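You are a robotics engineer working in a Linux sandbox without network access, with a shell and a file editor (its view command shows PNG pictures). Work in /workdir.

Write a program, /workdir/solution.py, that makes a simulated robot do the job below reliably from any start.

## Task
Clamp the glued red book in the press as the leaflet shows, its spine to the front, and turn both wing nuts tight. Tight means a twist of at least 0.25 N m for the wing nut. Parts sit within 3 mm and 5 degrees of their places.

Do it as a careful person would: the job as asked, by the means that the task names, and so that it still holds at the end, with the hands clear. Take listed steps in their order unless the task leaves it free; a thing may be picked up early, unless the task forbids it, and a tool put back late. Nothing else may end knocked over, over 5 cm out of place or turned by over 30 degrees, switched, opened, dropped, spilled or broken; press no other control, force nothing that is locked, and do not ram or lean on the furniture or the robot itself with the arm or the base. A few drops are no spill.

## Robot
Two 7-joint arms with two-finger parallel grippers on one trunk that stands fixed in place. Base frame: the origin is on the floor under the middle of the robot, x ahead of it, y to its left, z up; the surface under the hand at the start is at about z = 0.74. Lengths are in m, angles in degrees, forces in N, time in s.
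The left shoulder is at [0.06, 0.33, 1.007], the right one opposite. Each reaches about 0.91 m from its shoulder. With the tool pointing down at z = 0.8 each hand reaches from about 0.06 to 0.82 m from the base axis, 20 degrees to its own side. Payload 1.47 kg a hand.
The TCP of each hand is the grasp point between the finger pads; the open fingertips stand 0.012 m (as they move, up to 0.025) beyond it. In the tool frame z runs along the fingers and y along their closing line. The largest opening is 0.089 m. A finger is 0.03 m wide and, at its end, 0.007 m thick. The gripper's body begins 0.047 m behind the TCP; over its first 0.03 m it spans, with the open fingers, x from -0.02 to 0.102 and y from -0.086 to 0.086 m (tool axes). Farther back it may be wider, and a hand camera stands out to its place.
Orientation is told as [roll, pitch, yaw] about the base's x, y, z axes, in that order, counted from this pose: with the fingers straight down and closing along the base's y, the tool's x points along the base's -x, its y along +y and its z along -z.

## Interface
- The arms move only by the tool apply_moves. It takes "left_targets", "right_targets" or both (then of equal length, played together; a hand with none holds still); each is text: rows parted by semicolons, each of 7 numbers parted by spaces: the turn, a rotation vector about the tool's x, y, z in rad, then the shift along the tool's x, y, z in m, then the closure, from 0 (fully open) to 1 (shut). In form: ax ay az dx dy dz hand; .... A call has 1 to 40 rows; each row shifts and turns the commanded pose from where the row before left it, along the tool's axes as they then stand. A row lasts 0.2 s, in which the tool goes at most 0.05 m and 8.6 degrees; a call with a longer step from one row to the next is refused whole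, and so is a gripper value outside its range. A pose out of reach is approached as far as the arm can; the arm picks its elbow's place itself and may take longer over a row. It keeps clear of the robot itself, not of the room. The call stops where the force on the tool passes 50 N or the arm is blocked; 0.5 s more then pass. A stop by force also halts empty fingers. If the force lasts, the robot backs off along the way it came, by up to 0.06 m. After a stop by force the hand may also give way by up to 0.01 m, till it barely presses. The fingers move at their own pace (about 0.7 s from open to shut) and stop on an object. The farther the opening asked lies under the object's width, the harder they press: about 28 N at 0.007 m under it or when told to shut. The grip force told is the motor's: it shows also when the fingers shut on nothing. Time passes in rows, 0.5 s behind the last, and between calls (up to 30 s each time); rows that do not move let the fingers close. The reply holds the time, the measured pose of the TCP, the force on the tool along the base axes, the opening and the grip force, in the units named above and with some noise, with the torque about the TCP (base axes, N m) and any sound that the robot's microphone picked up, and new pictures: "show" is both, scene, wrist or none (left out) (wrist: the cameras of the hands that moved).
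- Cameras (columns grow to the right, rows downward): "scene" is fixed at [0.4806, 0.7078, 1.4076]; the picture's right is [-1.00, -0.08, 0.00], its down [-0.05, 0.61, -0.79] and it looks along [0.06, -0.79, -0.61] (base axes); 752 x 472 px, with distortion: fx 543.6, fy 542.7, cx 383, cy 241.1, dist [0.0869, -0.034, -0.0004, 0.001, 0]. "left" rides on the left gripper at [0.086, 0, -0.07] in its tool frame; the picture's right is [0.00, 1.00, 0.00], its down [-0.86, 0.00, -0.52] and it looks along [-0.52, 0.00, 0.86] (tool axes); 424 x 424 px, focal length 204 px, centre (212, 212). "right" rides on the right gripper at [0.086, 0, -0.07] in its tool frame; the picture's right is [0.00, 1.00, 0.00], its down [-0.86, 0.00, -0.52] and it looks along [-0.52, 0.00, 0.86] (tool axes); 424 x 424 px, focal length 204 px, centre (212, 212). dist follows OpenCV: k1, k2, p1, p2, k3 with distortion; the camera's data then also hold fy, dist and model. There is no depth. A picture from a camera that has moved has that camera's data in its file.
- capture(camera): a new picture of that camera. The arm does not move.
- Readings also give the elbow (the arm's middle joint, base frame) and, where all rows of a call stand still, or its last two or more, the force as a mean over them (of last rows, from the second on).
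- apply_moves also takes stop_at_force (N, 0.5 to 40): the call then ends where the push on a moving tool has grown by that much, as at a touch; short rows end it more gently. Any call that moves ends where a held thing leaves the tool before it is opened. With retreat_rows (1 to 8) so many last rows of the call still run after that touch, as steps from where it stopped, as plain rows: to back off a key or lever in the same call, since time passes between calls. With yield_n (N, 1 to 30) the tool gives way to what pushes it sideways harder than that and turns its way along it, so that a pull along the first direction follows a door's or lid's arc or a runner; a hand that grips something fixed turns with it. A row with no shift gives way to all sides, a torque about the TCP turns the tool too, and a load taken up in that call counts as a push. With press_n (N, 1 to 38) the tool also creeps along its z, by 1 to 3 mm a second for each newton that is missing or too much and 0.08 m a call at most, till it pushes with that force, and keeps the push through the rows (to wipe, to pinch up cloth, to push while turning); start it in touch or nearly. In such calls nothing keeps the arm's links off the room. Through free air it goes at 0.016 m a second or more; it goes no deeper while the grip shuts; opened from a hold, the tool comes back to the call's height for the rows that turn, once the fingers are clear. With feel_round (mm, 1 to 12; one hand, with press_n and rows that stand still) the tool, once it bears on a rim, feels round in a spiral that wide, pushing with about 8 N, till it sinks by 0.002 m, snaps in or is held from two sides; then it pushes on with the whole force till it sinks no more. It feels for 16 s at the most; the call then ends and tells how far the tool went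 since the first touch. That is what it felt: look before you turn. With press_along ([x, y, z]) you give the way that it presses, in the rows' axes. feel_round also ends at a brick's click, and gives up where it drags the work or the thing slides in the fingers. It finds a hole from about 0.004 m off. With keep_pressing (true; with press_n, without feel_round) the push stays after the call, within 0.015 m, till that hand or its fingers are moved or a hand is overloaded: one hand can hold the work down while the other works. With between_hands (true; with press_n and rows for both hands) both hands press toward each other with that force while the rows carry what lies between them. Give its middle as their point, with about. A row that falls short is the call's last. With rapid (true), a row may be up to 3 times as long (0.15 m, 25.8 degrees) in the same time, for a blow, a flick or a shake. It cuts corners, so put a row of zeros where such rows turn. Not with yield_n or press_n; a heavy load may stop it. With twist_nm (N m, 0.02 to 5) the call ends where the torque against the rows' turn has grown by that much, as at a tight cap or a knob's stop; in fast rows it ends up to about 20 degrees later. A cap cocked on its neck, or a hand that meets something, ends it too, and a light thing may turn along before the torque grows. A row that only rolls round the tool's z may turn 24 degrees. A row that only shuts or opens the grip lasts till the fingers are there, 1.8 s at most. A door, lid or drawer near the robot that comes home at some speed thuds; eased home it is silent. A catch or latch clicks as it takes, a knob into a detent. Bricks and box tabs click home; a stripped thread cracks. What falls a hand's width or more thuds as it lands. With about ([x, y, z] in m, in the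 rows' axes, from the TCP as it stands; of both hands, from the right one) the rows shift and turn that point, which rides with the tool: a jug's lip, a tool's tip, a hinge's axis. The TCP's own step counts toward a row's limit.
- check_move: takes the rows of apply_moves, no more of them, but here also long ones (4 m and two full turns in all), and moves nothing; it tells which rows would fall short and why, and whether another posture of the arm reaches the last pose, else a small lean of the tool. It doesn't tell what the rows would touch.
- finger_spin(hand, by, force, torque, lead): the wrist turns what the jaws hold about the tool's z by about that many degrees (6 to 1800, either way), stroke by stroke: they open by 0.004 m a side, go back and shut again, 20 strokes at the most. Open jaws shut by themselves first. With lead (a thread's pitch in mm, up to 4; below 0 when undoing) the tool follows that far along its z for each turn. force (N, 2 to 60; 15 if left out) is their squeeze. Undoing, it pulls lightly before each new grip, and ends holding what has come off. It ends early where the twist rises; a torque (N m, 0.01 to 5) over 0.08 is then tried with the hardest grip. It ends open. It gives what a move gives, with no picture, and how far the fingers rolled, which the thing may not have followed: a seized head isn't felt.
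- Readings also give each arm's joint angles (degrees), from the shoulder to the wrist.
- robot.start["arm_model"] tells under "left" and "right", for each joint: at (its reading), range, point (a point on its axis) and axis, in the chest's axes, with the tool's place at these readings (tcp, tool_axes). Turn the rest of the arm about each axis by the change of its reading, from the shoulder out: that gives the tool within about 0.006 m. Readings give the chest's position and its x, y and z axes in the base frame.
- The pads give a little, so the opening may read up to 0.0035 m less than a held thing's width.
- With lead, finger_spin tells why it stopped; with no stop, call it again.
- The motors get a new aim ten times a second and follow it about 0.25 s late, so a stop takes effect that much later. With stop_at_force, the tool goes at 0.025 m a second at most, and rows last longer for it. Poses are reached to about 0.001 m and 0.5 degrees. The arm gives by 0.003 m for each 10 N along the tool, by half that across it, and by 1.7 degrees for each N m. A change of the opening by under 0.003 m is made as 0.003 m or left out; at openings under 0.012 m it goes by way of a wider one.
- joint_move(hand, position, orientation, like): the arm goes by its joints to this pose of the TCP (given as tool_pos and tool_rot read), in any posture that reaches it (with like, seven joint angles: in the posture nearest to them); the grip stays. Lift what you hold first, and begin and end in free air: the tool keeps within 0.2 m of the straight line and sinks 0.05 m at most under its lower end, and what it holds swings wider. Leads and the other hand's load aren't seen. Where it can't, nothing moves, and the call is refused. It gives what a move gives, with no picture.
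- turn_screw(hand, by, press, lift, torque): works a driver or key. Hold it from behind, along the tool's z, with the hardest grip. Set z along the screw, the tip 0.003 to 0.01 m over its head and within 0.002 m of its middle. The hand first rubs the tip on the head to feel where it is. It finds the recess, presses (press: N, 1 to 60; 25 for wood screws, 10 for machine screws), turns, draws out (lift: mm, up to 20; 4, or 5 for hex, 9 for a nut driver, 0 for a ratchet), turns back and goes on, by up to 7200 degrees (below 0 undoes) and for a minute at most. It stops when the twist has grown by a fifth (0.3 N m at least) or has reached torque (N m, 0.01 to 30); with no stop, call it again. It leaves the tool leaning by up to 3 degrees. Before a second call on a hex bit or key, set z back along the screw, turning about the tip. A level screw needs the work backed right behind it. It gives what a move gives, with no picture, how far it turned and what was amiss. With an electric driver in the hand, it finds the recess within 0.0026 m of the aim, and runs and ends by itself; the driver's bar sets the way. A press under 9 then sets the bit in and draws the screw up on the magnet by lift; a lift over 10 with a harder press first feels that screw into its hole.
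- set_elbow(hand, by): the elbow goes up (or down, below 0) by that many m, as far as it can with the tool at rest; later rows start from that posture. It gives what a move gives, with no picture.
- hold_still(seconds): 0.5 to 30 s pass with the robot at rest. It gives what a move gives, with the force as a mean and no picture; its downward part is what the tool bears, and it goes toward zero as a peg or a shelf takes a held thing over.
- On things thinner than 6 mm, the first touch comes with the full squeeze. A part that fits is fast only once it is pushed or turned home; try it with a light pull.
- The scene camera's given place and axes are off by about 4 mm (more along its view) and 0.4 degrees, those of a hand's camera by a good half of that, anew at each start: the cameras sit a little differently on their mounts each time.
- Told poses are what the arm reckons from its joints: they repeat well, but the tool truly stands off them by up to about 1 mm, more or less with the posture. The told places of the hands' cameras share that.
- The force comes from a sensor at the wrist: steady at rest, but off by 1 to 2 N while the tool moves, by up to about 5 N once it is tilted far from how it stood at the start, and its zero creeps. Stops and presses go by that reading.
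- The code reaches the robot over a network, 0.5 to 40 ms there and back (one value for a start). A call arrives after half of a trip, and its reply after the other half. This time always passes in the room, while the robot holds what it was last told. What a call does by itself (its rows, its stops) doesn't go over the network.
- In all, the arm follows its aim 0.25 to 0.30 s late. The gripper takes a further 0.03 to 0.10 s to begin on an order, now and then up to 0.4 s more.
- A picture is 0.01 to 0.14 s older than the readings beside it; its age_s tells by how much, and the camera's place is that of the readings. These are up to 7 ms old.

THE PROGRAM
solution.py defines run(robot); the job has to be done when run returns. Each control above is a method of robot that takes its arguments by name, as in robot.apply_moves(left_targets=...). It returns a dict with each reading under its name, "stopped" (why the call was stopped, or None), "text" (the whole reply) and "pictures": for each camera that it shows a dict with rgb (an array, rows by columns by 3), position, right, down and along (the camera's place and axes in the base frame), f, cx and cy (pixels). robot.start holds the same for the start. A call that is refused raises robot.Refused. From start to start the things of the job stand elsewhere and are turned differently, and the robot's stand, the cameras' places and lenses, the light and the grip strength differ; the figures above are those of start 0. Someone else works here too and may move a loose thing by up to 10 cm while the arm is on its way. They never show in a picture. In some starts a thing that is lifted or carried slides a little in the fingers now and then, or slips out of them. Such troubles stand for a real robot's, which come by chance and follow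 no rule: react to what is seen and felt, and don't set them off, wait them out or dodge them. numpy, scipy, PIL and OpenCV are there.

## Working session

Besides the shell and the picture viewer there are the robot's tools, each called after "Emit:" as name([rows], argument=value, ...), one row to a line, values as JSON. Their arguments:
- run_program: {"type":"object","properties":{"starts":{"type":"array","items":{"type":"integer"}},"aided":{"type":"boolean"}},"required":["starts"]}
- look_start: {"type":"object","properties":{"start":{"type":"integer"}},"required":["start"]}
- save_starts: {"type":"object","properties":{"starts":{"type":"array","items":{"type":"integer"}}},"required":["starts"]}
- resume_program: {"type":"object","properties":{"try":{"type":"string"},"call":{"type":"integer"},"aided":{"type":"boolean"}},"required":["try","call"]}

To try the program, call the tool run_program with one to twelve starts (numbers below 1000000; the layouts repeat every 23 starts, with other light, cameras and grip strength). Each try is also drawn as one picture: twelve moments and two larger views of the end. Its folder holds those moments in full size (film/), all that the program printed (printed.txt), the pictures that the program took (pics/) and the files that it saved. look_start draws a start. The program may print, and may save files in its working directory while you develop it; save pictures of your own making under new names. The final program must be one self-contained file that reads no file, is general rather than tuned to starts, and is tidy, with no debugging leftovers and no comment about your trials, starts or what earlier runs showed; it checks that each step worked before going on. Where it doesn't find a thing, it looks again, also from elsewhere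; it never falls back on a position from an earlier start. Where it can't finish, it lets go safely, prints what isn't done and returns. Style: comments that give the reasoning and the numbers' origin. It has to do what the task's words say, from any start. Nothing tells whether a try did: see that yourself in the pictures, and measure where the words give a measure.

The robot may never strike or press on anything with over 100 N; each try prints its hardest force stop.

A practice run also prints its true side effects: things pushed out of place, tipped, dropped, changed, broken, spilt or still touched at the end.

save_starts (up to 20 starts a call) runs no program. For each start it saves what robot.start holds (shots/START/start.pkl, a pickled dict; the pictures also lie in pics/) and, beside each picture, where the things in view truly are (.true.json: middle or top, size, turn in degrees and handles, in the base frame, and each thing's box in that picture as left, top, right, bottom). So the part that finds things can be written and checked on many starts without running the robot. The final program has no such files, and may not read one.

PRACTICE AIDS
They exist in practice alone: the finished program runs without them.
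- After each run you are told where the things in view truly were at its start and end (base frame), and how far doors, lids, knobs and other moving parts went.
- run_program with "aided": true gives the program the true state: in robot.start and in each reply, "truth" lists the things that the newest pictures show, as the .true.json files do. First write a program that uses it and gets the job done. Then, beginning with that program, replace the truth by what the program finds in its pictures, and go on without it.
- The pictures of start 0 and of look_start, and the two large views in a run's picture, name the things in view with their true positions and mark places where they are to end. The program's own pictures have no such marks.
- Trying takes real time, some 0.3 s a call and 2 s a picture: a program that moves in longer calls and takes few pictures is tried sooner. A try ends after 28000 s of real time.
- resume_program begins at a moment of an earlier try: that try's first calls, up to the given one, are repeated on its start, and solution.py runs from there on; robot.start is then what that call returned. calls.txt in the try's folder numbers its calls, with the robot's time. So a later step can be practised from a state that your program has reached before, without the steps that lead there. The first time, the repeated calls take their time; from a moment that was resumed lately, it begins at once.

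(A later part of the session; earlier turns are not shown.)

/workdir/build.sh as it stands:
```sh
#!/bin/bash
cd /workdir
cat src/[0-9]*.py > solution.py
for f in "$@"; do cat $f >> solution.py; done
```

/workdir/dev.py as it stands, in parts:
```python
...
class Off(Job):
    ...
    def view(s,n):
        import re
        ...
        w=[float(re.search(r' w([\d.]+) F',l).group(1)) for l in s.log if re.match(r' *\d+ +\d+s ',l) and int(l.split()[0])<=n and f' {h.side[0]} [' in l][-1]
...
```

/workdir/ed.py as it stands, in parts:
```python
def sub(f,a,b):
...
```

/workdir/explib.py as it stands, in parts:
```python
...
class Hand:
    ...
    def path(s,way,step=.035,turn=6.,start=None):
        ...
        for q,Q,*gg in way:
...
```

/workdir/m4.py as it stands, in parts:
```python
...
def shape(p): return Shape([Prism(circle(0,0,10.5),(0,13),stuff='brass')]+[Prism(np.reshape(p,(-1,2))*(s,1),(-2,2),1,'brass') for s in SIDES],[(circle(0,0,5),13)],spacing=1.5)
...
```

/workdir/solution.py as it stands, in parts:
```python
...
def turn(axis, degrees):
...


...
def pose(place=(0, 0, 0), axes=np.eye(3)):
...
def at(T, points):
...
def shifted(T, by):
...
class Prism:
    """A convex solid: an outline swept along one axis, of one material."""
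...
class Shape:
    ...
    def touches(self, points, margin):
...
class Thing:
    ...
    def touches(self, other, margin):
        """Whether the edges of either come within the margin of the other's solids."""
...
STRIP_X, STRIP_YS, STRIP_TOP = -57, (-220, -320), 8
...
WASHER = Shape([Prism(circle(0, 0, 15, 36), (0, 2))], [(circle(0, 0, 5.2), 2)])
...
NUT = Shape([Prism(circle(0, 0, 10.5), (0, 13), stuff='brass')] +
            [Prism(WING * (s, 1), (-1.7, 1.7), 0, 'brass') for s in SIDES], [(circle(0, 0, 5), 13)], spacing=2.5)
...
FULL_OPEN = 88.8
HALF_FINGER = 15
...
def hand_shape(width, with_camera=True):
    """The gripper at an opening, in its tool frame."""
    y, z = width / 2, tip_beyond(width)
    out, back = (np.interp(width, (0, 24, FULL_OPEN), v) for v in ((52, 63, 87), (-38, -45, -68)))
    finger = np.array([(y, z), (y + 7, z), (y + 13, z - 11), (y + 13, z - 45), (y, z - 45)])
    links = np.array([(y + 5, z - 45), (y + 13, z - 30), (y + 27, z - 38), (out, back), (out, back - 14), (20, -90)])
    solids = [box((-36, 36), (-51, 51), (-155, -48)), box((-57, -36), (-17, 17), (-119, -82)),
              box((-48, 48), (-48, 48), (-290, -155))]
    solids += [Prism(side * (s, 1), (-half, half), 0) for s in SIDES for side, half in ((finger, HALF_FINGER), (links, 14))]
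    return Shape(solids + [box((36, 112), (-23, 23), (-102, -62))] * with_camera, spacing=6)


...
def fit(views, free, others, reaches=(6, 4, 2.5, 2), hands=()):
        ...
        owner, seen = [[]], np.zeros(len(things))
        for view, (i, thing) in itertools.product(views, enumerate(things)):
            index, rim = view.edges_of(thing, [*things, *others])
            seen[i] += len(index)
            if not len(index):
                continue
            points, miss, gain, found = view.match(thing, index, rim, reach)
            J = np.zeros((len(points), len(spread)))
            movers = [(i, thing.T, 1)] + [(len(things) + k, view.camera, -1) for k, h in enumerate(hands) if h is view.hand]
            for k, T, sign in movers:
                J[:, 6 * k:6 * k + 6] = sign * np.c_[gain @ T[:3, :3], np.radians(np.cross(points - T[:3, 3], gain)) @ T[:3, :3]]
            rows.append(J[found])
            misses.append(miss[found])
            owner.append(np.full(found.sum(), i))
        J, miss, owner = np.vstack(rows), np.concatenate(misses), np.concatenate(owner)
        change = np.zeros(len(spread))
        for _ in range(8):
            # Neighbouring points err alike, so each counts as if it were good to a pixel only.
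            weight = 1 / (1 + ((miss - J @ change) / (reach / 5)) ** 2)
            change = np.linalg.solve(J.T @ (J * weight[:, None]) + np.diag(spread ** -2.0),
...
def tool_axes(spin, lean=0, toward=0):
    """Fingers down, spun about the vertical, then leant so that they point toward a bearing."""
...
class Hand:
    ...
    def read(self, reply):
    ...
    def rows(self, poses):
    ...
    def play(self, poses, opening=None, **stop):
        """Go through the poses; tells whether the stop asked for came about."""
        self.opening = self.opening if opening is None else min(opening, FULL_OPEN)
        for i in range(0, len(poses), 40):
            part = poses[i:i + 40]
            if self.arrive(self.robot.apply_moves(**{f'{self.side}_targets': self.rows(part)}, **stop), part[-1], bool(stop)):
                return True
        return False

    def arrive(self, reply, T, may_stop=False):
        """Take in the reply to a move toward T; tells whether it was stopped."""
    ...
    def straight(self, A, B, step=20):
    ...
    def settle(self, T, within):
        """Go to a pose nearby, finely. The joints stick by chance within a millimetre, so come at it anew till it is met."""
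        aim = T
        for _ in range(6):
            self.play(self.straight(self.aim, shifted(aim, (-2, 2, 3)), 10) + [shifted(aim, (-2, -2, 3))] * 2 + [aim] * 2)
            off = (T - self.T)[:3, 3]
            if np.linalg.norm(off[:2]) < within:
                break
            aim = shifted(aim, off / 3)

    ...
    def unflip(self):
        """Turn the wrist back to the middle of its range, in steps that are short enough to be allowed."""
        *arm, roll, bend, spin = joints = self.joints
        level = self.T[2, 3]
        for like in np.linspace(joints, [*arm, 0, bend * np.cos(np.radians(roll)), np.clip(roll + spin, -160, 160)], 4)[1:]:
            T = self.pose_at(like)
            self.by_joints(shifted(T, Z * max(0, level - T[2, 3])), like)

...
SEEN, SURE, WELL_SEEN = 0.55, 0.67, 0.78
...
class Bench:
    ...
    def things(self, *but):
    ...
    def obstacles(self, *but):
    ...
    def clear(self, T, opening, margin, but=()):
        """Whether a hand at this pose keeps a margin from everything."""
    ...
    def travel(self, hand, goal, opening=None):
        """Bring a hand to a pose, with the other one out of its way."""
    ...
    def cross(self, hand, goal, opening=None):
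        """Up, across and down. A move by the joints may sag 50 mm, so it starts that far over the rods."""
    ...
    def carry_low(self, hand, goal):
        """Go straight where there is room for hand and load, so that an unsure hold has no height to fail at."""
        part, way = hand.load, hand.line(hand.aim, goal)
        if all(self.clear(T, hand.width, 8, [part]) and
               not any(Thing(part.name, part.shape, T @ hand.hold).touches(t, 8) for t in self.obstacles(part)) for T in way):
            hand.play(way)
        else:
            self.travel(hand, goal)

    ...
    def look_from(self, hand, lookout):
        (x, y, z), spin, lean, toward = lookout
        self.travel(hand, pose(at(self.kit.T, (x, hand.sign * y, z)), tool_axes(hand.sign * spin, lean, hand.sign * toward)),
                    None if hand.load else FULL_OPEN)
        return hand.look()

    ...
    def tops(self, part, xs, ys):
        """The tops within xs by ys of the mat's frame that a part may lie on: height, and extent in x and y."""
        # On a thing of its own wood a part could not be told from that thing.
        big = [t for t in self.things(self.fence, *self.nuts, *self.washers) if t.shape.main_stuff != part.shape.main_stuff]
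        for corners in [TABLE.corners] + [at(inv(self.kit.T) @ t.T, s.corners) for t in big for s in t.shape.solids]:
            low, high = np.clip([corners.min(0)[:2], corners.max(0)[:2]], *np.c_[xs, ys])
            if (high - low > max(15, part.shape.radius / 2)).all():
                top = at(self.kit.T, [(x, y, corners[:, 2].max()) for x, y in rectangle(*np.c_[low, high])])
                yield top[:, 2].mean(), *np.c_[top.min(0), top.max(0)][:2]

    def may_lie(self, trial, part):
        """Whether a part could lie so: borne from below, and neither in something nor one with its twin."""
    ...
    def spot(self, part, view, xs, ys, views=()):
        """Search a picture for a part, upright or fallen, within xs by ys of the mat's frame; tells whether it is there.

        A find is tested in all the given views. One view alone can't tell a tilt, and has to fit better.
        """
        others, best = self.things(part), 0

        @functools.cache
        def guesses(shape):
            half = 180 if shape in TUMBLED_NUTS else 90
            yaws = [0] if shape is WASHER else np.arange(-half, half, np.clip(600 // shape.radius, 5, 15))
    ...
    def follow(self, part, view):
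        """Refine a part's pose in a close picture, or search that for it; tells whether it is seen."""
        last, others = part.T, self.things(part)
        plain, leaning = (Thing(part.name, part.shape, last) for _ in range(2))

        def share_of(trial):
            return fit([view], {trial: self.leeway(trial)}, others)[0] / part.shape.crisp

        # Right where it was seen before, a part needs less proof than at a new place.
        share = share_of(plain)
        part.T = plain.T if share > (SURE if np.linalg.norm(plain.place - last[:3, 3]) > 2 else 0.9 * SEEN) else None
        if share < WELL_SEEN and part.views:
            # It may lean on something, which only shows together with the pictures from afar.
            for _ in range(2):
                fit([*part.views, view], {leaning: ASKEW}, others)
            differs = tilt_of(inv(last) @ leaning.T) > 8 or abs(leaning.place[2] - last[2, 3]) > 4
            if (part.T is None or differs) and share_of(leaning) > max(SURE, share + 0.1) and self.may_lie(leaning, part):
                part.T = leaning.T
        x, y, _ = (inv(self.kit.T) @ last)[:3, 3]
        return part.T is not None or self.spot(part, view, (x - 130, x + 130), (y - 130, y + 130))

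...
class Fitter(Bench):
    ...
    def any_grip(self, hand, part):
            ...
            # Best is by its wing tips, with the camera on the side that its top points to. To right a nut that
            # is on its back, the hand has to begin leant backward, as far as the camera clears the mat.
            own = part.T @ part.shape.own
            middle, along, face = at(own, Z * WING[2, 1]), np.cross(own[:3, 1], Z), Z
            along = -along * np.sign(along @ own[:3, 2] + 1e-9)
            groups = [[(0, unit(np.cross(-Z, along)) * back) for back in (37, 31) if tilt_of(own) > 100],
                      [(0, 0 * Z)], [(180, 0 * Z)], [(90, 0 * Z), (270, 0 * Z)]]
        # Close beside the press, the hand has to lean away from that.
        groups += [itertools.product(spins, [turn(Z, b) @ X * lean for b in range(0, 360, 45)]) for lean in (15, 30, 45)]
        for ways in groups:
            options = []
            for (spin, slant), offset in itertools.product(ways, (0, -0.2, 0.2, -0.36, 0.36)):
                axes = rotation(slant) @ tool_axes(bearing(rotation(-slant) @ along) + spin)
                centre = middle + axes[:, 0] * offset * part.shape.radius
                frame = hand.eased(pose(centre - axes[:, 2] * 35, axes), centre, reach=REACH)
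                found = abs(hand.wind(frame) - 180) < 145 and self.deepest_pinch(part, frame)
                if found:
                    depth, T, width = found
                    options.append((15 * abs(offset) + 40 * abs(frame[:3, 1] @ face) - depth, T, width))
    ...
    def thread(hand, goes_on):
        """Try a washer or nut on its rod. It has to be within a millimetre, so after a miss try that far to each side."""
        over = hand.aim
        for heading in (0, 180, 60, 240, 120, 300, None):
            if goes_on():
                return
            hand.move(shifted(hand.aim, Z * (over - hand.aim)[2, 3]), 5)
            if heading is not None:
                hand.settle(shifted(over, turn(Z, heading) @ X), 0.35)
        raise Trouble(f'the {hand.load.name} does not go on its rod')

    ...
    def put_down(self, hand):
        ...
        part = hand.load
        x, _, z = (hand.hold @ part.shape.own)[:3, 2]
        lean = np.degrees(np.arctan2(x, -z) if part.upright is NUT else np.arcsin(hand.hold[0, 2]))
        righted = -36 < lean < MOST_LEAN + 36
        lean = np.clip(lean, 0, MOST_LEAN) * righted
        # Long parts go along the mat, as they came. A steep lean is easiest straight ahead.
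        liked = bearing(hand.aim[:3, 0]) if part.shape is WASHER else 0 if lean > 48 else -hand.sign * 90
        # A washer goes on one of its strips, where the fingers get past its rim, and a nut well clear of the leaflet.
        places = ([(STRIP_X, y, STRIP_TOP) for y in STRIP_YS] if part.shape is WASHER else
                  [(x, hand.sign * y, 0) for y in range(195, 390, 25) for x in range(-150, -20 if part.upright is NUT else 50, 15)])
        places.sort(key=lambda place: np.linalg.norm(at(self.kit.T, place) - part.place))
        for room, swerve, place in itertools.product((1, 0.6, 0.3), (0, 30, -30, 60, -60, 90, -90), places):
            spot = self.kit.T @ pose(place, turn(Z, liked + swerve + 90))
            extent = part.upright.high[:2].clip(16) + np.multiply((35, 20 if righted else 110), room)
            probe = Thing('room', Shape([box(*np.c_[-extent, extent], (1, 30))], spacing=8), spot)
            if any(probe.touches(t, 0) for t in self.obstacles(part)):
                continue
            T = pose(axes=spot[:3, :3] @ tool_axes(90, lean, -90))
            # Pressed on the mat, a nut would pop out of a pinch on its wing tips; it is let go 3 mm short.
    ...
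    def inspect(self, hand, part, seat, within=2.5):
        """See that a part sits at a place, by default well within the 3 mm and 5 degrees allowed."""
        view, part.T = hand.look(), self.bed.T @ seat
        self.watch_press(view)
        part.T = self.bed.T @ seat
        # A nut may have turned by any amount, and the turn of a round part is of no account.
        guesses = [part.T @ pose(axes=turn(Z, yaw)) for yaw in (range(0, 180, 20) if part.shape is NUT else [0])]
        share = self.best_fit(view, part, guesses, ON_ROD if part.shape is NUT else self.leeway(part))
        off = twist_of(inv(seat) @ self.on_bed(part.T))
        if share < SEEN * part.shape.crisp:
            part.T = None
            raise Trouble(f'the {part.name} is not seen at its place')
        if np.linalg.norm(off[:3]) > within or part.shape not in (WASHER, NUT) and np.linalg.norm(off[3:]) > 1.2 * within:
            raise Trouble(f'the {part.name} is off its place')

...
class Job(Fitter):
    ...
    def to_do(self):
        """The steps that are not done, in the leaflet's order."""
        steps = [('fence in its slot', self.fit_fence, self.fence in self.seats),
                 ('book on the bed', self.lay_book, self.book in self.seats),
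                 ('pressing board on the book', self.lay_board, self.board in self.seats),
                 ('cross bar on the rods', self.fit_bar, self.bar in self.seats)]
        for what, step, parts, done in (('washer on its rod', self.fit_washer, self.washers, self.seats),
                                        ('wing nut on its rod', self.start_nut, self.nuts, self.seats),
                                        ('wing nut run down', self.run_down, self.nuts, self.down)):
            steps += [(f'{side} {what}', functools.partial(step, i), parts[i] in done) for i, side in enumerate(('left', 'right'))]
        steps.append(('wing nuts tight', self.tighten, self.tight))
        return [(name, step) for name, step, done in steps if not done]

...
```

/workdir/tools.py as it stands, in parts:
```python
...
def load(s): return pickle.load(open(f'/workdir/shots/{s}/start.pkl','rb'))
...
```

```bash
cd /workdir && sed -n 341,630p src/60_job.py
```

```text
            raise Trouble('the fingers did not get the fence by its faces')
        fence.shape, fence.T = FENCE, tipped
        self.hold(hand, fence, grip)

    def fit_fence(self):
        if self.fence.shape is LYING_FENCE:
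            self.raise_fence()
        seat = pose((SLOT_X, 0, SLOT_FLOOR))
        # The slot is 12 deep, and the fingertips stay 3 over the bed.
        hand = self.bring_long(self.fence, 8, 15, seat, BED_TOP + 6 - SLOT_FLOOR, 10, (-20, 0, 15))
        if self.lower(hand, SLOT_FLOOR) > BED_TOP - 3:
            raise Trouble('the fence missed its slot')
        self.let_go(hand, 60)
        # From straight above, the empty slot would look just like the fence.
        hand.move(shifted(hand.aim, (-70, 0, 10)))
        self.confirm(hand, self.fence, seat)

    def lay_book(self):
        """Fore edge down on the bed, spine on the lower finger, finger out; then a push toward the fence."""
        hand, book = self.left, self.book
        if book.shape is LYING_BOOK:
            lying = self.on_bed(book.T)
            if abs(lying[2, 3] - BED_TOP) > 3 or abs(wrap(bearing(lying[:3, 0]), 180)) > 20:
                raise DeadEnd('the book lies flat, wider than the hand opens')
            # It can only have come to lie so from the hand, which held it spine to the front.
            book.shape, book.T = BOOK, book.T @ pose(axes=turn(Z, 180 * (lying[0, 0] < 0))) @ LYING_BOOK.own
        # The book is 24 thick, and is held 22 deep at its spine.
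        middle = BED_TOP + 12
        bed, seat, grip = self.bed.T, pose((FENCE_FACE, 0, middle), turn(Y, -90)), pinch(24, Z * 86, 25, -90)

        def fingertip(opening, x, z):
            """The tool with the foremost corner of its lower pad at a place in the bed's frame."""
            axes = (tilted @ grip)[:3, :3]
            corner = (-HALF_FINGER, -opening / 2 * np.sign(axes[2, 1]), tip_beyond(opening))
            return bed @ pose((x, 0, z) - axes @ corner, axes)

        # The fore edge comes down at x = 30, so that the spine juts out over the bed's front with room for the
        # finger under it. The slope is the least that keeps the lower knuckle off whatever lies before the press.
        for slope in (20, 25, 30, 35, 40):
            tilted = turned(shifted(seat, X * (30 - FENCE_FACE)), (30, 0, BED_TOP), Y, slope)
            low = BED_TOP - 3 - 13 * np.tan(np.radians(slope))
            if all(self.clear(fingertip(50, x, low), 50, 3, [book]) for x in (-62, -75, -90)):
                break
        else:
            raise DeadEnd('there is no room for the hand in front of the press')

        if angle_between(book.T, self.bed.T @ seat) > 45:
            # Only this way round does the title end up on the left, as in the leaflet.
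            self.take(hand, book, BOOK, lambda: self.clear(book.T @ grip, 48, 3) and
                      abs(hand.wind(book.T @ grip) - 180) < 150 and (grip, 24, 48))
            self.present(hand, shifted(tilted, Z * 10), 0.7)
            self.lower(hand, tilted[2, 3], 3)
            bed, hand.load, book.T = self.bed.T, None, self.bed.T @ seat
            hand.grip(34)
            hand.move(fingertip(50, -62, low), 3, opening=50)
            hand.move(fingertip(50, -90, low))
            hand.move(fingertip(0, -90, middle), opening=0)
        else:
            self.travel(hand, fingertip(0, min(-90, at(self.on_bed(book.T), Z * BOOK_WIDE)[0] - 15), middle), 0)

        # The fence is loose in its slot and tips at a touch too light to feel. So the first push
        # stays short by more than the arm can err, and a look from above tells what is missing.
        spine = FENCE_FACE - BOOK_WIDE - 2
        for _ in range(4):
            hand.feel(fingertip(0, spine, middle), 6)
            hand.move(shifted(hand.aim, X * -15))
            self.travel(hand, self.bed.T @ pose((10, 30, 160), tool_axes(90, 30, -90)), FULL_OPEN)
            self.inspect(hand, book, seat, 8)
            gap = FENCE_FACE - at(self.on_bed(book.T), [(0, -60, 0), (0, 60, 0)])[:, 0].max()
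            if gap < 1.3:
                return self.confirm(hand, book, seat)
            spine += gap - 0.5
            self.travel(hand, fingertip(0, -90, middle), 0)
        raise Trouble('the book does not go up to the fence')

    def lay_board(self):
        """Held by its batten, the board goes midway between the rods, 1 mm short of the fence."""
        seat = pose((0.5, 0, BOOK_TOP))
        hand = self.bring_long(self.board, 35.5, 12, seat, 8, 8)
        self.lower(hand, BOOK_TOP)
        self.let_go(hand)
        self.confirm(hand, self.board, seat)

    def fit_bar(self):
        """Held level within 2 degrees, so that both rods enter at once. Once they have, it slides down by itself."""
        seat = pose((0, 0, BOARD_TOP))
        hand = self.bring_long(self.bar, 38, 3, seat, ROD_TOP + 4 - BOARD_TOP, 2)
        self.lower(hand, BOARD_TOP)
        self.let_go(hand)
        self.confirm(hand, self.bar, seat)

    def fit_washer(self, index):
        washer, side = self.washers[index], SIDES[index]
        hand, over = self.bring_round(washer, 30, (-5.5, -2.5), side, BAR_TOP + 5.5)

        def slides_down():
            # The fingertips stand out under the washer, so it is they that meet the bar.
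            self.lower(hand, BAR_TOP, 3)
            return at(self.on_bed(hand.T), (-HALF_FINGER, 0, tip_beyond(30)))[2] < BAR_TOP + 2.5

        self.thread(hand, slides_down)
        self.let_go(hand, 25)
        self.confirm(hand, washer, shifted(over, Z * (BAR_TOP - over[2, 3])))

    def start_nut(self, index):
        nut, side = self.nuts[index], SIDES[index]
        self.down.discard(nut)
        hand, over = self.bring_round(nut, HUB, [1.5], side, NUT_CAUGHT)

        def catches():
            # Once the thread has it, the nut holds against a light pull.
            self.lower(hand, NUT_CAUGHT, 3)
            return hand.feel(shifted(hand.aim, Z * 4), 3)

        self.thread(hand, catches)
        self.let_go(hand, 35)
        self.confirm(hand, nut, shifted(over, Z * (NUT_CAUGHT - over[2, 3])))

    # Turning the nuts. Clockwise from above is a falling spin, and a rising roll about the tool's z.

    @staticmethod
    def over_nut(hand, nut, spin, width, gap):
        """The tool upright round a nut, or leant just enough to reach it, its lowest corner a gap over the nut's foot."""
        middle = at(nut.T, Z * 10)
        axes = hand.eased(pose(middle + Z * 18, tool_axes(spin)), middle, reach=REACH - 2)[:3, :3]
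        dip = (HALF_FINGER + 2) * np.linalg.norm(axes[:2, 2])
        return pose(middle + axes[:, 2] * (10 - gap - dip - tip_beyond(width)), axes)

    def hand_at(self, nut):
        """The hand that is out already, if it reaches the nut upright; else the nearer one."""
        T = pose(nut.place + Z * 30, DOWN)
        return min(self.hands, key=lambda hand: max(hand.stretch(T), REACH - 2) - 0.01 * (hand in self.out))

    def screw(self, nut, degrees):
        """Book-keeping: a nut has been turned clockwise."""
        self.seats[nut] = self.seats[nut] @ pose(-Z * PITCH * degrees / 360, turn(Z, -degrees))
        nut.T = self.bed.T @ self.seats[nut]

    def watch_nut(self, hand, nut):
        """Go over a nut and see how its wings stand and how far down it is."""
        self.travel(hand, self.over_nut(hand, nut, hand.azimuth(nut.T) + 180, PAST_WINGS, 40), PAST_WINGS)
        self.confirm(hand, nut, self.seats[nut])

    @staticmethod
    def straddle(hand, T):
        hand.play(hand.line(hand.aim, shifted(T, Z * 35)))
        if hand.move(T, 5, stop_at_force=7):
            raise Trouble('the fingers met something beside a nut')

    def run_down(self, index):
        """Spin a nut to half a millimetre over its washer, so that the bar stays level for the other one.

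        The fingers serve as a loose spanner, 28 mm wide: they push the wings round without holding the hub,
        and so drag no rod along. They meet the wings 37 degrees ahead of them, and start 10 short of that.
        """
        nut = self.nuts[index]
        hand = self.hand_at(nut)
        self.watch_nut(hand, nut)
        to_go = (self.seats[nut][2, 3] - WASHER_TOP - 0.5) / PITCH * 360
        # Strokes of half a turn lie about the middle of the last joint's range.
        end, spin = hand.azimuth(nut.T) + 180 - 95, None
        while to_go > 5:
            start = end + 110 + wrap(bearing(nut.T[:3, 1]) - 27 - end - 110, 180)
            degrees = min(start - end - 10, to_go)
            if spin is None:
                self.straddle(hand, self.over_nut(hand, nut, start, 28, 5))
            else:
                hand.roll(spin - start)
            hand.grip(28)
            bears = hand.roll(degrees + 10, PITCH * degrees / 360, twist_nm=0.3)
            hand.grip(PAST_WINGS)
            self.screw(nut, degrees)
            spin, to_go = start - degrees - 10, 0 if bears else to_go - degrees
        self.down.add(nut)

    def twist_nut(self, nut):
        """Tighten a nut in strokes of 72 degrees with the fingers shut on its hub; gives how far it turned.

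        The hub slips in the pads until the wings bear, 24 degrees behind the tool; a stroke starts 9 short of that.
        """
        hand = self.hand_at(nut)
        self.watch_nut(hand, nut)
        middle, total = hand.azimuth(nut.T) + 180, 0
        for stroke in range(12):
            spin = middle + 35 + wrap(bearing(nut.T[:3, 1]) - 15 - middle - 35, 180)
            # A leant tool swings about the rod with the nut; its lean is chosen for the middle of the stroke.
            T = turned(self.over_nut(hand, nut, spin - 35, HUB, 3), nut.place, Z, 35)
            if stroke == 0:
                self.straddle(hand, T)
            else:
                hand.play(hand.line(hand.aim, T))
            hand.settle(T, 0.5)
            slack = hand.torque[2]
            hand.grip(0)
            if abs(hand.width - HUB) > PAD_GIVE:
                raise Trouble('the fingers did not close on the hub of a nut')
            begun = hand.T

            def wound(degrees):
                return hand.eased(shifted(turned(begun, nut.place, Z, -degrees), -Z * PITCH * degrees / 360))

            hand.play([wound(a) for a in range(3, 73, 3)], twist_nm=0.3)
            # A stop takes the load off the hand, so the twist is built up anew and read at rest. Against a
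            # tight nut it grows by 0.024 N m a degree.
            for degrees in np.arange(angle_between(begun, hand.T) + 1, 77, 1.5):
                hand.play([wound(degrees)] * 3)
                if abs(hand.torque[2] - slack) > TIGHT:
                    break
            tight = abs(hand.torque[2] - slack) > TIGHT
            degrees = max(0, angle_between(begun, hand.T) - 9)
            hand.grip(PAST_WINGS)
            self.screw(nut, degrees)
            total += degrees
            if tight:
                return total
        raise Trouble('a wing nut does not get tight')

    def tighten(self):
        """In turn, since the bar rocks on the batten, until one is still tight after the other's turn."""
        for n, nut in zip(range(8), itertools.cycle(self.nuts[::-1])):
            # Building up the twist on a nut that stays put takes some 20 degrees of the tool.
            if self.twist_nut(nut) < 25 and n > 1:
                self.tight = True
                return
        raise Trouble('the wing nuts do not stay tight')

    # When things go wrong

    def back_off(self):
        """Lift a load clear; an empty hand opens, draws back the way its fingers point, and will look anew."""
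        for hand in self.out:
            with self.trying():
                # After a stop the arm coasts on a little.
                hand.rest()
                hand.aim = hand.T
                if not hand.load:
                    for part in self.parts:
                        if part not in self.seats and self.hand_for(part) is hand:
                            part.T = None
                    hand.grip(max(hand.opening, hand.width + 12))
                hand.move(shifted(hand.aim, 30 * (Z if hand.load else -hand.aim[:3, 2])), 5)

    @contextlib.contextmanager
    def trying(self):
        try:
            yield
        except (Trouble, self.robot.Refused) as trouble:
            print(f'Mishap: {trouble}')
            self.mishaps += getattr(trouble, 'weight', 2)

    def work(self):
        """Do the first step that isn't done, over and over; each step begins by looking."""
        while self.mishaps < PATIENCE:
            with self.trying():
                if self.bed.T is None:
                    self.survey()
                for hand in self.hands:
                    if hand.load:
                        self.put_down(hand)
                while self.to_do():
                    self.find_missing()
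                    self.to_do()[0][1]()
                return
            self.back_off()

    def leave(self):
        """Put down what is still in hand, at worst on whatever is under it, and take the hands away."""
        for hand in list(self.out):
            with self.trying():
                if hand.load:
                    self.put_down(hand)
            with self.trying():
                if hand.load:
                    hand.feel(shifted(hand.aim, Z * (self.kit.place[2] - MAT_THICK - hand.aim[2, 3])), 3)
                    self.let_go(hand)
            with self.trying():
                self.park(hand)


def run(robot):
    job = Job(robot)
    job.work()
    job.leave()
    missing = [name for name, _ in job.to_do()]
    print('Not done: ' + ', '.join(missing) if missing else 'The book is clamped and both wing nuts are tight.')
```

```bash
cd /workdir && cp -r src src_047pre && cat ed.py && cat > /tmp/w.py <<'EOF'
import sys; sys.path.insert(0,'/workdir')
from ed import *
sub('20', """    solids += [Prism(side * (s, 1), (-half, half), 0) for s in SIDES for side, half in ((finger, HALF_FINGER), (links, 14))]""",
"""    solids += [Prism(side * (s, 1), (-half, half), 0)
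               for s in SIDES for side, half in ((finger, HALF_FINGER), (links, 14))]""")
sub('30', """            movers = [(i, thing.T, 1)] + [(len(things) + k, view.camera, -1) for k, h in enumerate(hands) if h is view.hand]
            for k, T, sign in movers:
                J[:, 6 * k:6 * k + 6] = sign * np.c_[gain @ T[:3, :3], np.radians(np.cross(points - T[:3, 3], gain)) @ T[:3, :3]]
""", """            cameras = [(len(things) + k, view.camera, -1) for k, h in enumerate(hands) if h is view.hand]
            for k, T, sign in [(i, thing.T, 1), *cameras]:
                lever = np.radians(np.cross(points - T[:3, 3], gain))
                J[:, 6 * k:6 * k + 6] = sign * np.c_[gain @ T[:3, :3], lever @ T[:3, :3]]
""")
sub('40', """            if self.arrive(self.robot.apply_moves(**{f'{self.side}_targets': self.rows(part)}, **stop), part[-1], bool(stop)):
""", """            reply = self.robot.apply_moves(**{f'{self.side}_targets': self.rows(part)}, **stop)
            if self.arrive(reply, part[-1], bool(stop)):
""")
sub('40', '''        """Go to a pose nearby, finely. The joints stick by chance within a millimetre, so come at it anew till it is met."""
        aim = T
        for _ in range(6):
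            self.play(self.straight(self.aim, shifted(aim, (-2, 2, 3)), 10) + [shifted(aim, (-2, -2, 3))] * 2 + [aim] * 2)
''', '''        """Go to a pose nearby, finely. The joints stick by chance within a millimetre, so come anew till it is met."""
        aim = T
        for _ in range(6):
            detour = self.straight(self.aim, shifted(aim, (-2, 2, 3)), 10) + [shifted(aim, (-2, -2, 3))] * 2
            self.play(detour + [aim] * 2)
''')
sub('40', """        for like in np.linspace(joints, [*arm, 0, bend * np.cos(np.radians(roll)), np.clip(roll + spin, -160, 160)], 4)[1:]:
""", """        unwound = [*arm, 0, bend * np.cos(np.radians(roll)), np.clip(roll + spin, -160, 160)]
        for like in np.linspace(joints, unwound, 4)[1:]:
""")
sub('50', """        if all(self.clear(T, hand.width, 8, [part]) and
               not any(Thing(part.name, part.shape, T @ hand.hold).touches(t, 8) for t in self.obstacles(part)) for T in way):
""", """        loads = [Thing(part.name, part.shape, T @ hand.hold) for T in way]
        if (all(self.clear(T, hand.width, 8, [part]) for T in way) and
                not any(load.touches(t, 8) for load in loads for t in self.obstacles(part))):
""")
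sub('50', """        self.travel(hand, pose(at(self.kit.T, (x, hand.sign * y, z)), tool_axes(hand.sign * spin, lean, hand.sign * toward)),
                    None if hand.load else FULL_OPEN)
""", """        T = pose(at(self.kit.T, (x, hand.sign * y, z)), tool_axes(hand.sign * spin, lean, hand.sign * toward))
        self.travel(hand, T, None if hand.load else FULL_OPEN)
""")
sub('50', """        big = [t for t in self.things(self.fence, *self.nuts, *self.washers) if t.shape.main_stuff != part.shape.main_stuff]
""", """        big = [t for t in self.things(self.fence, *self.nuts, *self.washers)
               if t.shape.main_stuff != part.shape.main_stuff]
""")
sub('50', '''"""Search a picture for a part, upright or fallen, within xs by ys of the mat's frame; tells whether it is there.
''', '''"""Search a picture for a part, upright or fallen, within xs by ys of the mat; tells whether it is there.
''')
sub('50', """            if (part.T is None or differs) and share_of(leaning) > max(SURE, share + 0.1) and self.may_lie(leaning, part):
""", """            if ((part.T is None or differs) and share_of(leaning) > max(SURE, share + 0.1) and
                    self.may_lie(leaning, part)):
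""")
sub('60', """        groups += [itertools.product(spins, [turn(Z, b) @ X * lean for b in range(0, 360, 45)]) for lean in (15, 30, 45)]
""", """        groups += [itertools.product(spins, [turn(Z, b) @ X * lean for b in range(0, 360, 45)])
                   for lean in (15, 30, 45)]
""")
sub('60', '''"""Try a washer or nut on its rod. It has to be within a millimetre, so after a miss try that far to each side."""''',
 '''"""Try a washer or nut on its rod. It has to be within 1 mm, so after a miss try that far to each side."""''')
sub('60', """        places = ([(STRIP_X, y, STRIP_TOP) for y in STRIP_YS] if part.shape is WASHER else
                  [(x, hand.sign * y, 0) for y in range(195, 390, 25) for x in range(-150, -20 if part.upright is NUT else 50, 15)])
""", """        xs = range(-150, -20 if part.upright is NUT else 50, 15)
        places = ([(STRIP_X, y, STRIP_TOP) for y in STRIP_YS] if part.shape is WASHER else
                  [(x, hand.sign * y, 0) for y in range(195, 390, 25) for x in xs])
""")
sub('60', """        if np.linalg.norm(off[:3]) > within or part.shape not in (WASHER, NUT) and np.linalg.norm(off[3:]) > 1.2 * within:
""", """        askew = part.shape not in (WASHER, NUT) and np.linalg.norm(off[3:]) > 1.2 * within
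        if askew or np.linalg.norm(off[:3]) > within:
""")
sub('60', """            steps += [(f'{side} {what}', functools.partial(step, i), parts[i] in done) for i, side in enumerate(('left', 'right'))]
""", """            steps += [(f'{side} {what}', functools.partial(step, i), parts[i] in done)
                      for i, side in enumerate(('left', 'right'))]
""")
sub('60', '''"""The tool upright round a nut, or leant just enough to reach it, its lowest corner a gap over the nut's foot."""''',
 '''"""The tool round a nut, leant only as far as reach demands, its lowest corner a gap over the nut's foot."""''')
EOF
python3 /tmp/w.py; awk 'length>120{print FILENAME":"FNR": "$0}' src/*.py; ./build.sh; python3 -m pyflakes solution.py 2>&1 | head; time python3 tp.py 1 7 | tail -30; cat dbg.py
```

```text
def sub(f,a,b):
    f=[x for x in __import__('glob').glob('/workdir/src/*.py') if f in x][0]
    s=open(f).read(); assert s.count(a)==1,(f,a,s.count(a)); open(f,'w').write(s.replace(a,b))
def span(f,a,b,new):
    f=[x for x in __import__('glob').glob('/workdir/src/*.py') if f in x][0]
    s=open(f).read(); assert s.count(a)==1,(f,a,s.count(a)); i=s.index(a); j=s.index(b,i+1) if b else len(s); open(f,'w').write(s[:i]+new+s[j:])
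python3.13: No module named pyflakes
1 [635  15] fe30/7+24k0|bo25/-3+24k0|pr30/7+24k0|cr30/-7+24k0|wa40/-4+24k0|wa40/-4+24k0|wi40/-5+24k0|wi40/-5+24k0 0s
7 [735 115] fe30/7+24k0|bo25/-3+24k3|pr30/7+24k0|cr45/-46+24k0|wa45/-7+24k0|wa40/-4+24k0|wi45/-7+24k0|wi40/-5+24k0 1s


# ======== DEBUG (not part of the final program)
import sys, traceback, time, pickle
np.set_printoptions(suppress=True, precision=1, linewidth=200)
_L = open('log.txt', 'w'); _S = dict(n=0, job=None, truth={}, t=0)
def log(*a): print(*a, file=_L, flush=True)
def _where(skip=2):
    out = []; f = sys._getframe(skip)
    while f and f.f_code.co_name != 'run':
        if not f.f_code.co_name.startswith(('_', '<')): out.append(f.f_code.co_name)
        f = f.f_back
    return '/'.join(out[::-1])
class _Robot:
    def __init__(s, r): s.r = r; s.start = r.start; s.Refused = r.Refused
    def __getattr__(s, name):
        def call(**k):
            _S['n'] += 1
            r = getattr(s.r, name)(**k)
            if r.get('truth'): _S['truth'] = r['truth']
            if name in ('apply_moves', 'joint_move'):
                side = k.get('hand') or ('left' if 'left_targets' in k else 'right'); job = _S['job']
                p = np.array(r[side + '_tool_pos']) * 1000 - (job.kit.place if job and job.kit.T is not None else 0)
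                extra = [l[:170] for l in r['text'].split('\n') if l and not l.startswith(('time_s', 'left_', 'right_', 'chest', 'left joints allow', 'right joints allow'))]
                log(f"{_S['n']:3d} {r['time_s']:5.0f}s {_where()[-42:]:42s} {side[0]} {p} w{r[side+'_gripper_width']*1000:.1f} F{np.array(r[side+'_force'])} Tz{r[side+'_wrist_torque'][2]:.2f} q{np.array(r[side+'_joint angles']).round().astype(int)}", *extra)
            return r
        return call
_init = Bench.__init__
def _i(s, r): _S['job'] = s; _init(s, r)
Bench.__init__ = _i
_look = Hand.look
def _lk(s):
    v = _look(s); v.n = _S['n']; v.truth = _S['truth']; return v
Hand.look = _lk
_vi = View.__init__
def _v(s, p, h): _vi(s, p, h); s.raw = p['rgb']; s.n = 0; s.truth = []
View.__init__ = _v
_NAMES = {'fence': 'fence strip', 'book': 'glued book', 'bed': 'book press bed'}
def _overlay(v, things, name):
    k = 2; im = cv2.resize(v.raw, None, fx=k, fy=k, interpolation=cv2.INTER_CUBIC)
    for t in things:
        i, _ = v.edges_of(t, things)
        for u in v.project(at(t.T, t.shape.points[i])): cv2.circle(im, tuple(((u + .5) * k - .5).round().astype(int)), 1, (0, 255, 0), -1)
    cv2.imwrite(name, im[::-1, ::-1, ::-1], [cv2.IMWRITE_JPEG_QUALITY, 88])
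_fit = fit
def fit(views, free, others, reaches=(6, 4, 2.5, 2), hands=()):
    before = [t.T for t in free]; r = _fit(views, free, others, reaches, hands); w = _where(); job = _S['job']
    if 'spot' not in w and 'best_fit' not in w and job.bed.T is not None: _logfit(views, free, others, before, r, w)
    return r
_bf = Bench.best_fit
def _b(s, view, part, guesses, spread):
    def best_fit(): return _bf(s, view, part, guesses, spread)
    r = best_fit(); _logfit([view], [part], s.things(), [guesses[0]], [r], _where()); return r
Bench.best_fit = _b
def _logfit(views, free, others, before, r, w):
    job = _S['job']
    if 1:
        for t, T0, sh in zip(free, before, r):
            mid = at(t.T, t.shape.middle); tr = [u for u in views[0].truth or [] if u['name'] == _NAMES.get(t.name, t.name)]
            u = min(tr, key=lambda u: np.linalg.norm(np.array(u['centre']) * 1000 - mid), default=None)
            log(f"    fit@{views[0].n} {w[-24:]} {t.name} share {sh:.2f} moved {twist_of(inv(T0) @ t.T)} onbed {twist_of(inv(job.bed.T) @ t.T)}",
                f"est-true {mid - np.array(u['centre']) * 1000} tilt {u.get('tilt')} yaw {u.get('yaw')}" if u else '')
        if len(views) == 1 and 'watch_press' not in w: _overlay(views[0], list({*free, *others}), f'o{views[0].n:03d}.jpg')
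_ti = Trouble.__init__
def _t(s, *a): _ti(s, *a); log('!!! TROUBLE', _where(), *a)
Trouble.__init__ = _t
_todo = Job.to_do
def _td(s):
    idx = lambda p: s.parts.index(p)
    st = dict(T=[t.T for t in (s.kit, s.bed, *s.parts)], seats={idx(p): T for p, T in s.seats.items()}, out=[h.side for h in s.out], down=[idx(p) for p in s.down], lying=s.fence.shape is LYING_FENCE,
              hands=[dict(mount=h.mount, base=h.base, aim=h.aim, opening=h.opening, hold=h.hold, gripped=h.gripped, load=h.load and idx(h.load)) for h in s.hands])
    r = _todo(s)
    if _S.get('last') != _S['n']:
        _S['last'] = _S['n']; pickle.dump(st, open(f"s{_S['n']:03d}.pkl", 'wb')); log('=== STEP', _S['n'], r[0][0] if r else 'end')
    return r
Job.to_do = _td
def _restore(s):
    st = pickle.loads(_STATE)
    for t, T in zip((s.kit, s.bed, *s.parts), st['T']): t.T = T
    s.seats = {s.parts[i]: T for i, T in st['seats'].items()}; s.out = {h for h in s.hands if h.side in st['out']}; s.down = {s.parts[i] for i in st['down']}
    if st.get('lying'): s.fence.shape = LYING_FENCE
    for h, d in zip(s.hands, st['hands']):
        h.__dict__.update(d); h.load = None if d['load'] is None else s.parts[d['load']]
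        h.rest(); _S['n'] = _N + (h.sign < 0) + 1
_run = run
def run(robot):
    t0 = time.process_time()
    try: _run(_Robot(robot))
    except Exception: log(traceback.format_exc()); print(traceback.format_exc()[-500:])
    log('cpu', time.process_time() - t0)
_find = Bench.find
def _f(s, *parts):
    def find(): _find(s, *parts)
    try: find()
    finally:
        for t in parts:
            tr = [u for u in _S['truth'] or [] if u['name'] == _NAMES.get(t.name, t.name)]
            if t.T is None: log('    found NONE', t.name, [(np.array(u['centre']) * 1000 - s.kit.place, u['tilt']) for u in tr]); continue
            mid = at(t.T, t.shape.middle); u = min(tr, key=lambda u: np.linalg.norm(np.array(u['centre']) * 1000 - mid), default=None)
            log('    found', t.name, 'up' if t.shape is t.upright else 'fallen', (mid - s.kit.place).round(), 'tilt %.0f/%.0f' % (tilt_of(t.T), tilt_of(t.T @ t.shape.own)), f"err {mid - np.array(u['centre']) * 1000} true tilt {u['tilt']}" if u else '')
Bench.find = _f
import builtins
def print(*a, **k):
    if 'file' in k or not str(a[0]).startswith('Mishap'): builtins.print(*a, **k)
real	0m1.735s
user	0m1.880s
sys	0m0.051s
```

```bash
cd /workdir && ./build.sh dbg.py && python3 -c "import ast;ast.parse(open('solution.py').read())"
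```

```text
(no output)
```

Emit:
run_program(starts=[300,301,302])

```text
start 300: the program ran to its end; ended at 634 s after 416 calls; force stops 0; side effects: none; picture: runs/047_start300/film.png
truly, at the start (base frame, m): fence strip middle [0.458, 0.285, 0.765], turned -90.0 degrees; glued book middle [0.675, 0.285, 0.803], turned 0.0 degrees; pressing board middle [0.579, 0.339, 0.762], turned -107.0 degrees; cross bar middle [0.665, -0.265, 0.76], turned -90.0 degrees; washer middle [0.578, -0.205, 0.758], turned -90.0 degrees; washer middle [0.578, -0.305, 0.758], turned -90.0 degrees; wing nut middle [0.478, -0.205, 0.762], turned 116.0 degrees; wing nut middle [0.482, -0.362, 0.762], turned -107.0 degrees; press kit board middle [0.58, 0.015, 0.759], turned -90.0 degrees; book press bed middle [0.635, 0.015, 0.814], turned -90.0 degrees
truly, at the end (base frame, m): fence strip middle [0.689, 0.015, 0.799], turned -90.0 degrees; glued book middle [0.63, 0.015, 0.807], turned -44.0 degrees; pressing board middle [0.638, 0.015, 0.832], turned 90.0 degrees; cross bar middle [0.636, 0.015, 0.856], turned -90.0 degrees; washer middle [0.635, -0.089, 0.868], turned -85.0 degrees; washer middle [0.636, 0.12, 0.868], turned -53.0 degrees; wing nut middle [0.636, -0.09, 0.882], turned 135.0 degrees; wing nut middle [0.635, 0.12, 0.882], turned 133.0 degrees
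The book is clamped and both wing nuts are tight.

start 301: the program ran to its end; ended at 658 s after 441 calls; force stops 0; side effects: none; picture: runs/047_start301/film.png
truly, at the start (base frame, m): fence strip middle [0.493, 0.184, 0.765], turned -69.0 degrees; glued book middle [0.725, 0.235, 0.803], turned 0.0 degrees; pressing board middle [0.605, 0.235, 0.762], turned -90.0 degrees; cross bar middle [0.721, -0.336, 0.76], turned 81.0 degrees; washer middle [0.628, -0.255, 0.758], turned -90.0 degrees; washer middle [0.628, -0.355, 0.758], turned -90.0 degrees; wing nut middle [0.549, -0.35, 0.762], turned -23.0 degrees; wing nut middle [0.541, -0.436, 0.762], turned 123.0 degrees; press kit board middle [0.63, -0.035, 0.759], turned -90.0 degrees; book press bed middle [0.685, -0.035, 0.814], turned -90.0 degrees
truly, at the end (base frame, m): fence strip middle [0.738, -0.035, 0.799], turned -90.0 degrees; glued book middle [0.679, -0.035, 0.807], turned 84.0 degrees; pressing board middle [0.686, -0.035, 0.832], turned -90.0 degrees; cross bar middle [0.685, -0.034, 0.856], turned 90.0 degrees; washer middle [0.685, 0.071, 0.868], turned -68.0 degrees; washer middle [0.684, -0.139, 0.868], turned -135.0 degrees; wing nut middle [0.685, -0.139, 0.882], turned 55.0 degrees; wing nut middle [0.685, 0.071, 0.882], turned 80.0 degrees
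The book is clamped and both wing nuts are tight.

start 302: the program ran to its end; ended at 165 s after 83 calls; force stops 0; side effects: none; picture: runs/047_start302/film.png
truly, at the start (base frame, m): fence strip middle [0.508, 0.385, 0.765], turned -90.0 degrees; glued book middle [0.725, 0.385, 0.803], turned 0.0 degrees; pressing board middle [0.614, 0.414, 0.762], turned -103.0 degrees; cross bar middle [0.715, -0.165, 0.76], turned -90.0 degrees; washer middle [0.628, -0.105, 0.758], turned -90.0 degrees; washer middle [0.628, -0.205, 0.758], turned -90.0 degrees; wing nut middle [0.564, -0.171, 0.762], turned -124.0 degrees; wing nut middle [0.547, -0.3, 0.762], turned -153.0 degrees; press kit board middle [0.63, 0.115, 0.759], turned -90.0 degrees; book press bed middle [0.685, 0.115, 0.814], turned -90.0 degrees
truly, at the end (base frame, m): fence strip middle [0.472, 0.394, 0.751], turned -99.0 degrees; glued book middle [0.725, 0.385, 0.803], turned 0.0 degrees; pressing board middle [0.614, 0.414, 0.762], turned -103.0 degrees; cross bar middle [0.715, -0.165, 0.76], turned -90.0 degrees; washer middle [0.628, -0.105, 0.758], turned -90.0 degrees; washer middle [0.628, -0.205, 0.758], turned -90.0 degrees; wing nut middle [0.564, -0.171, 0.762], turned -124.0 degrees; wing nut middle [0.547, -0.3, 0.762], turned -153.0 degrees
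Not done: fence in its slot, book on the bed, pressing board on the book, cross bar on the rods, left washer on its rod, right washer on its rod, left wing nut on its rod, right wing nut on its rod, left wing nut run down, right wing nut run down, wing nuts tight
```

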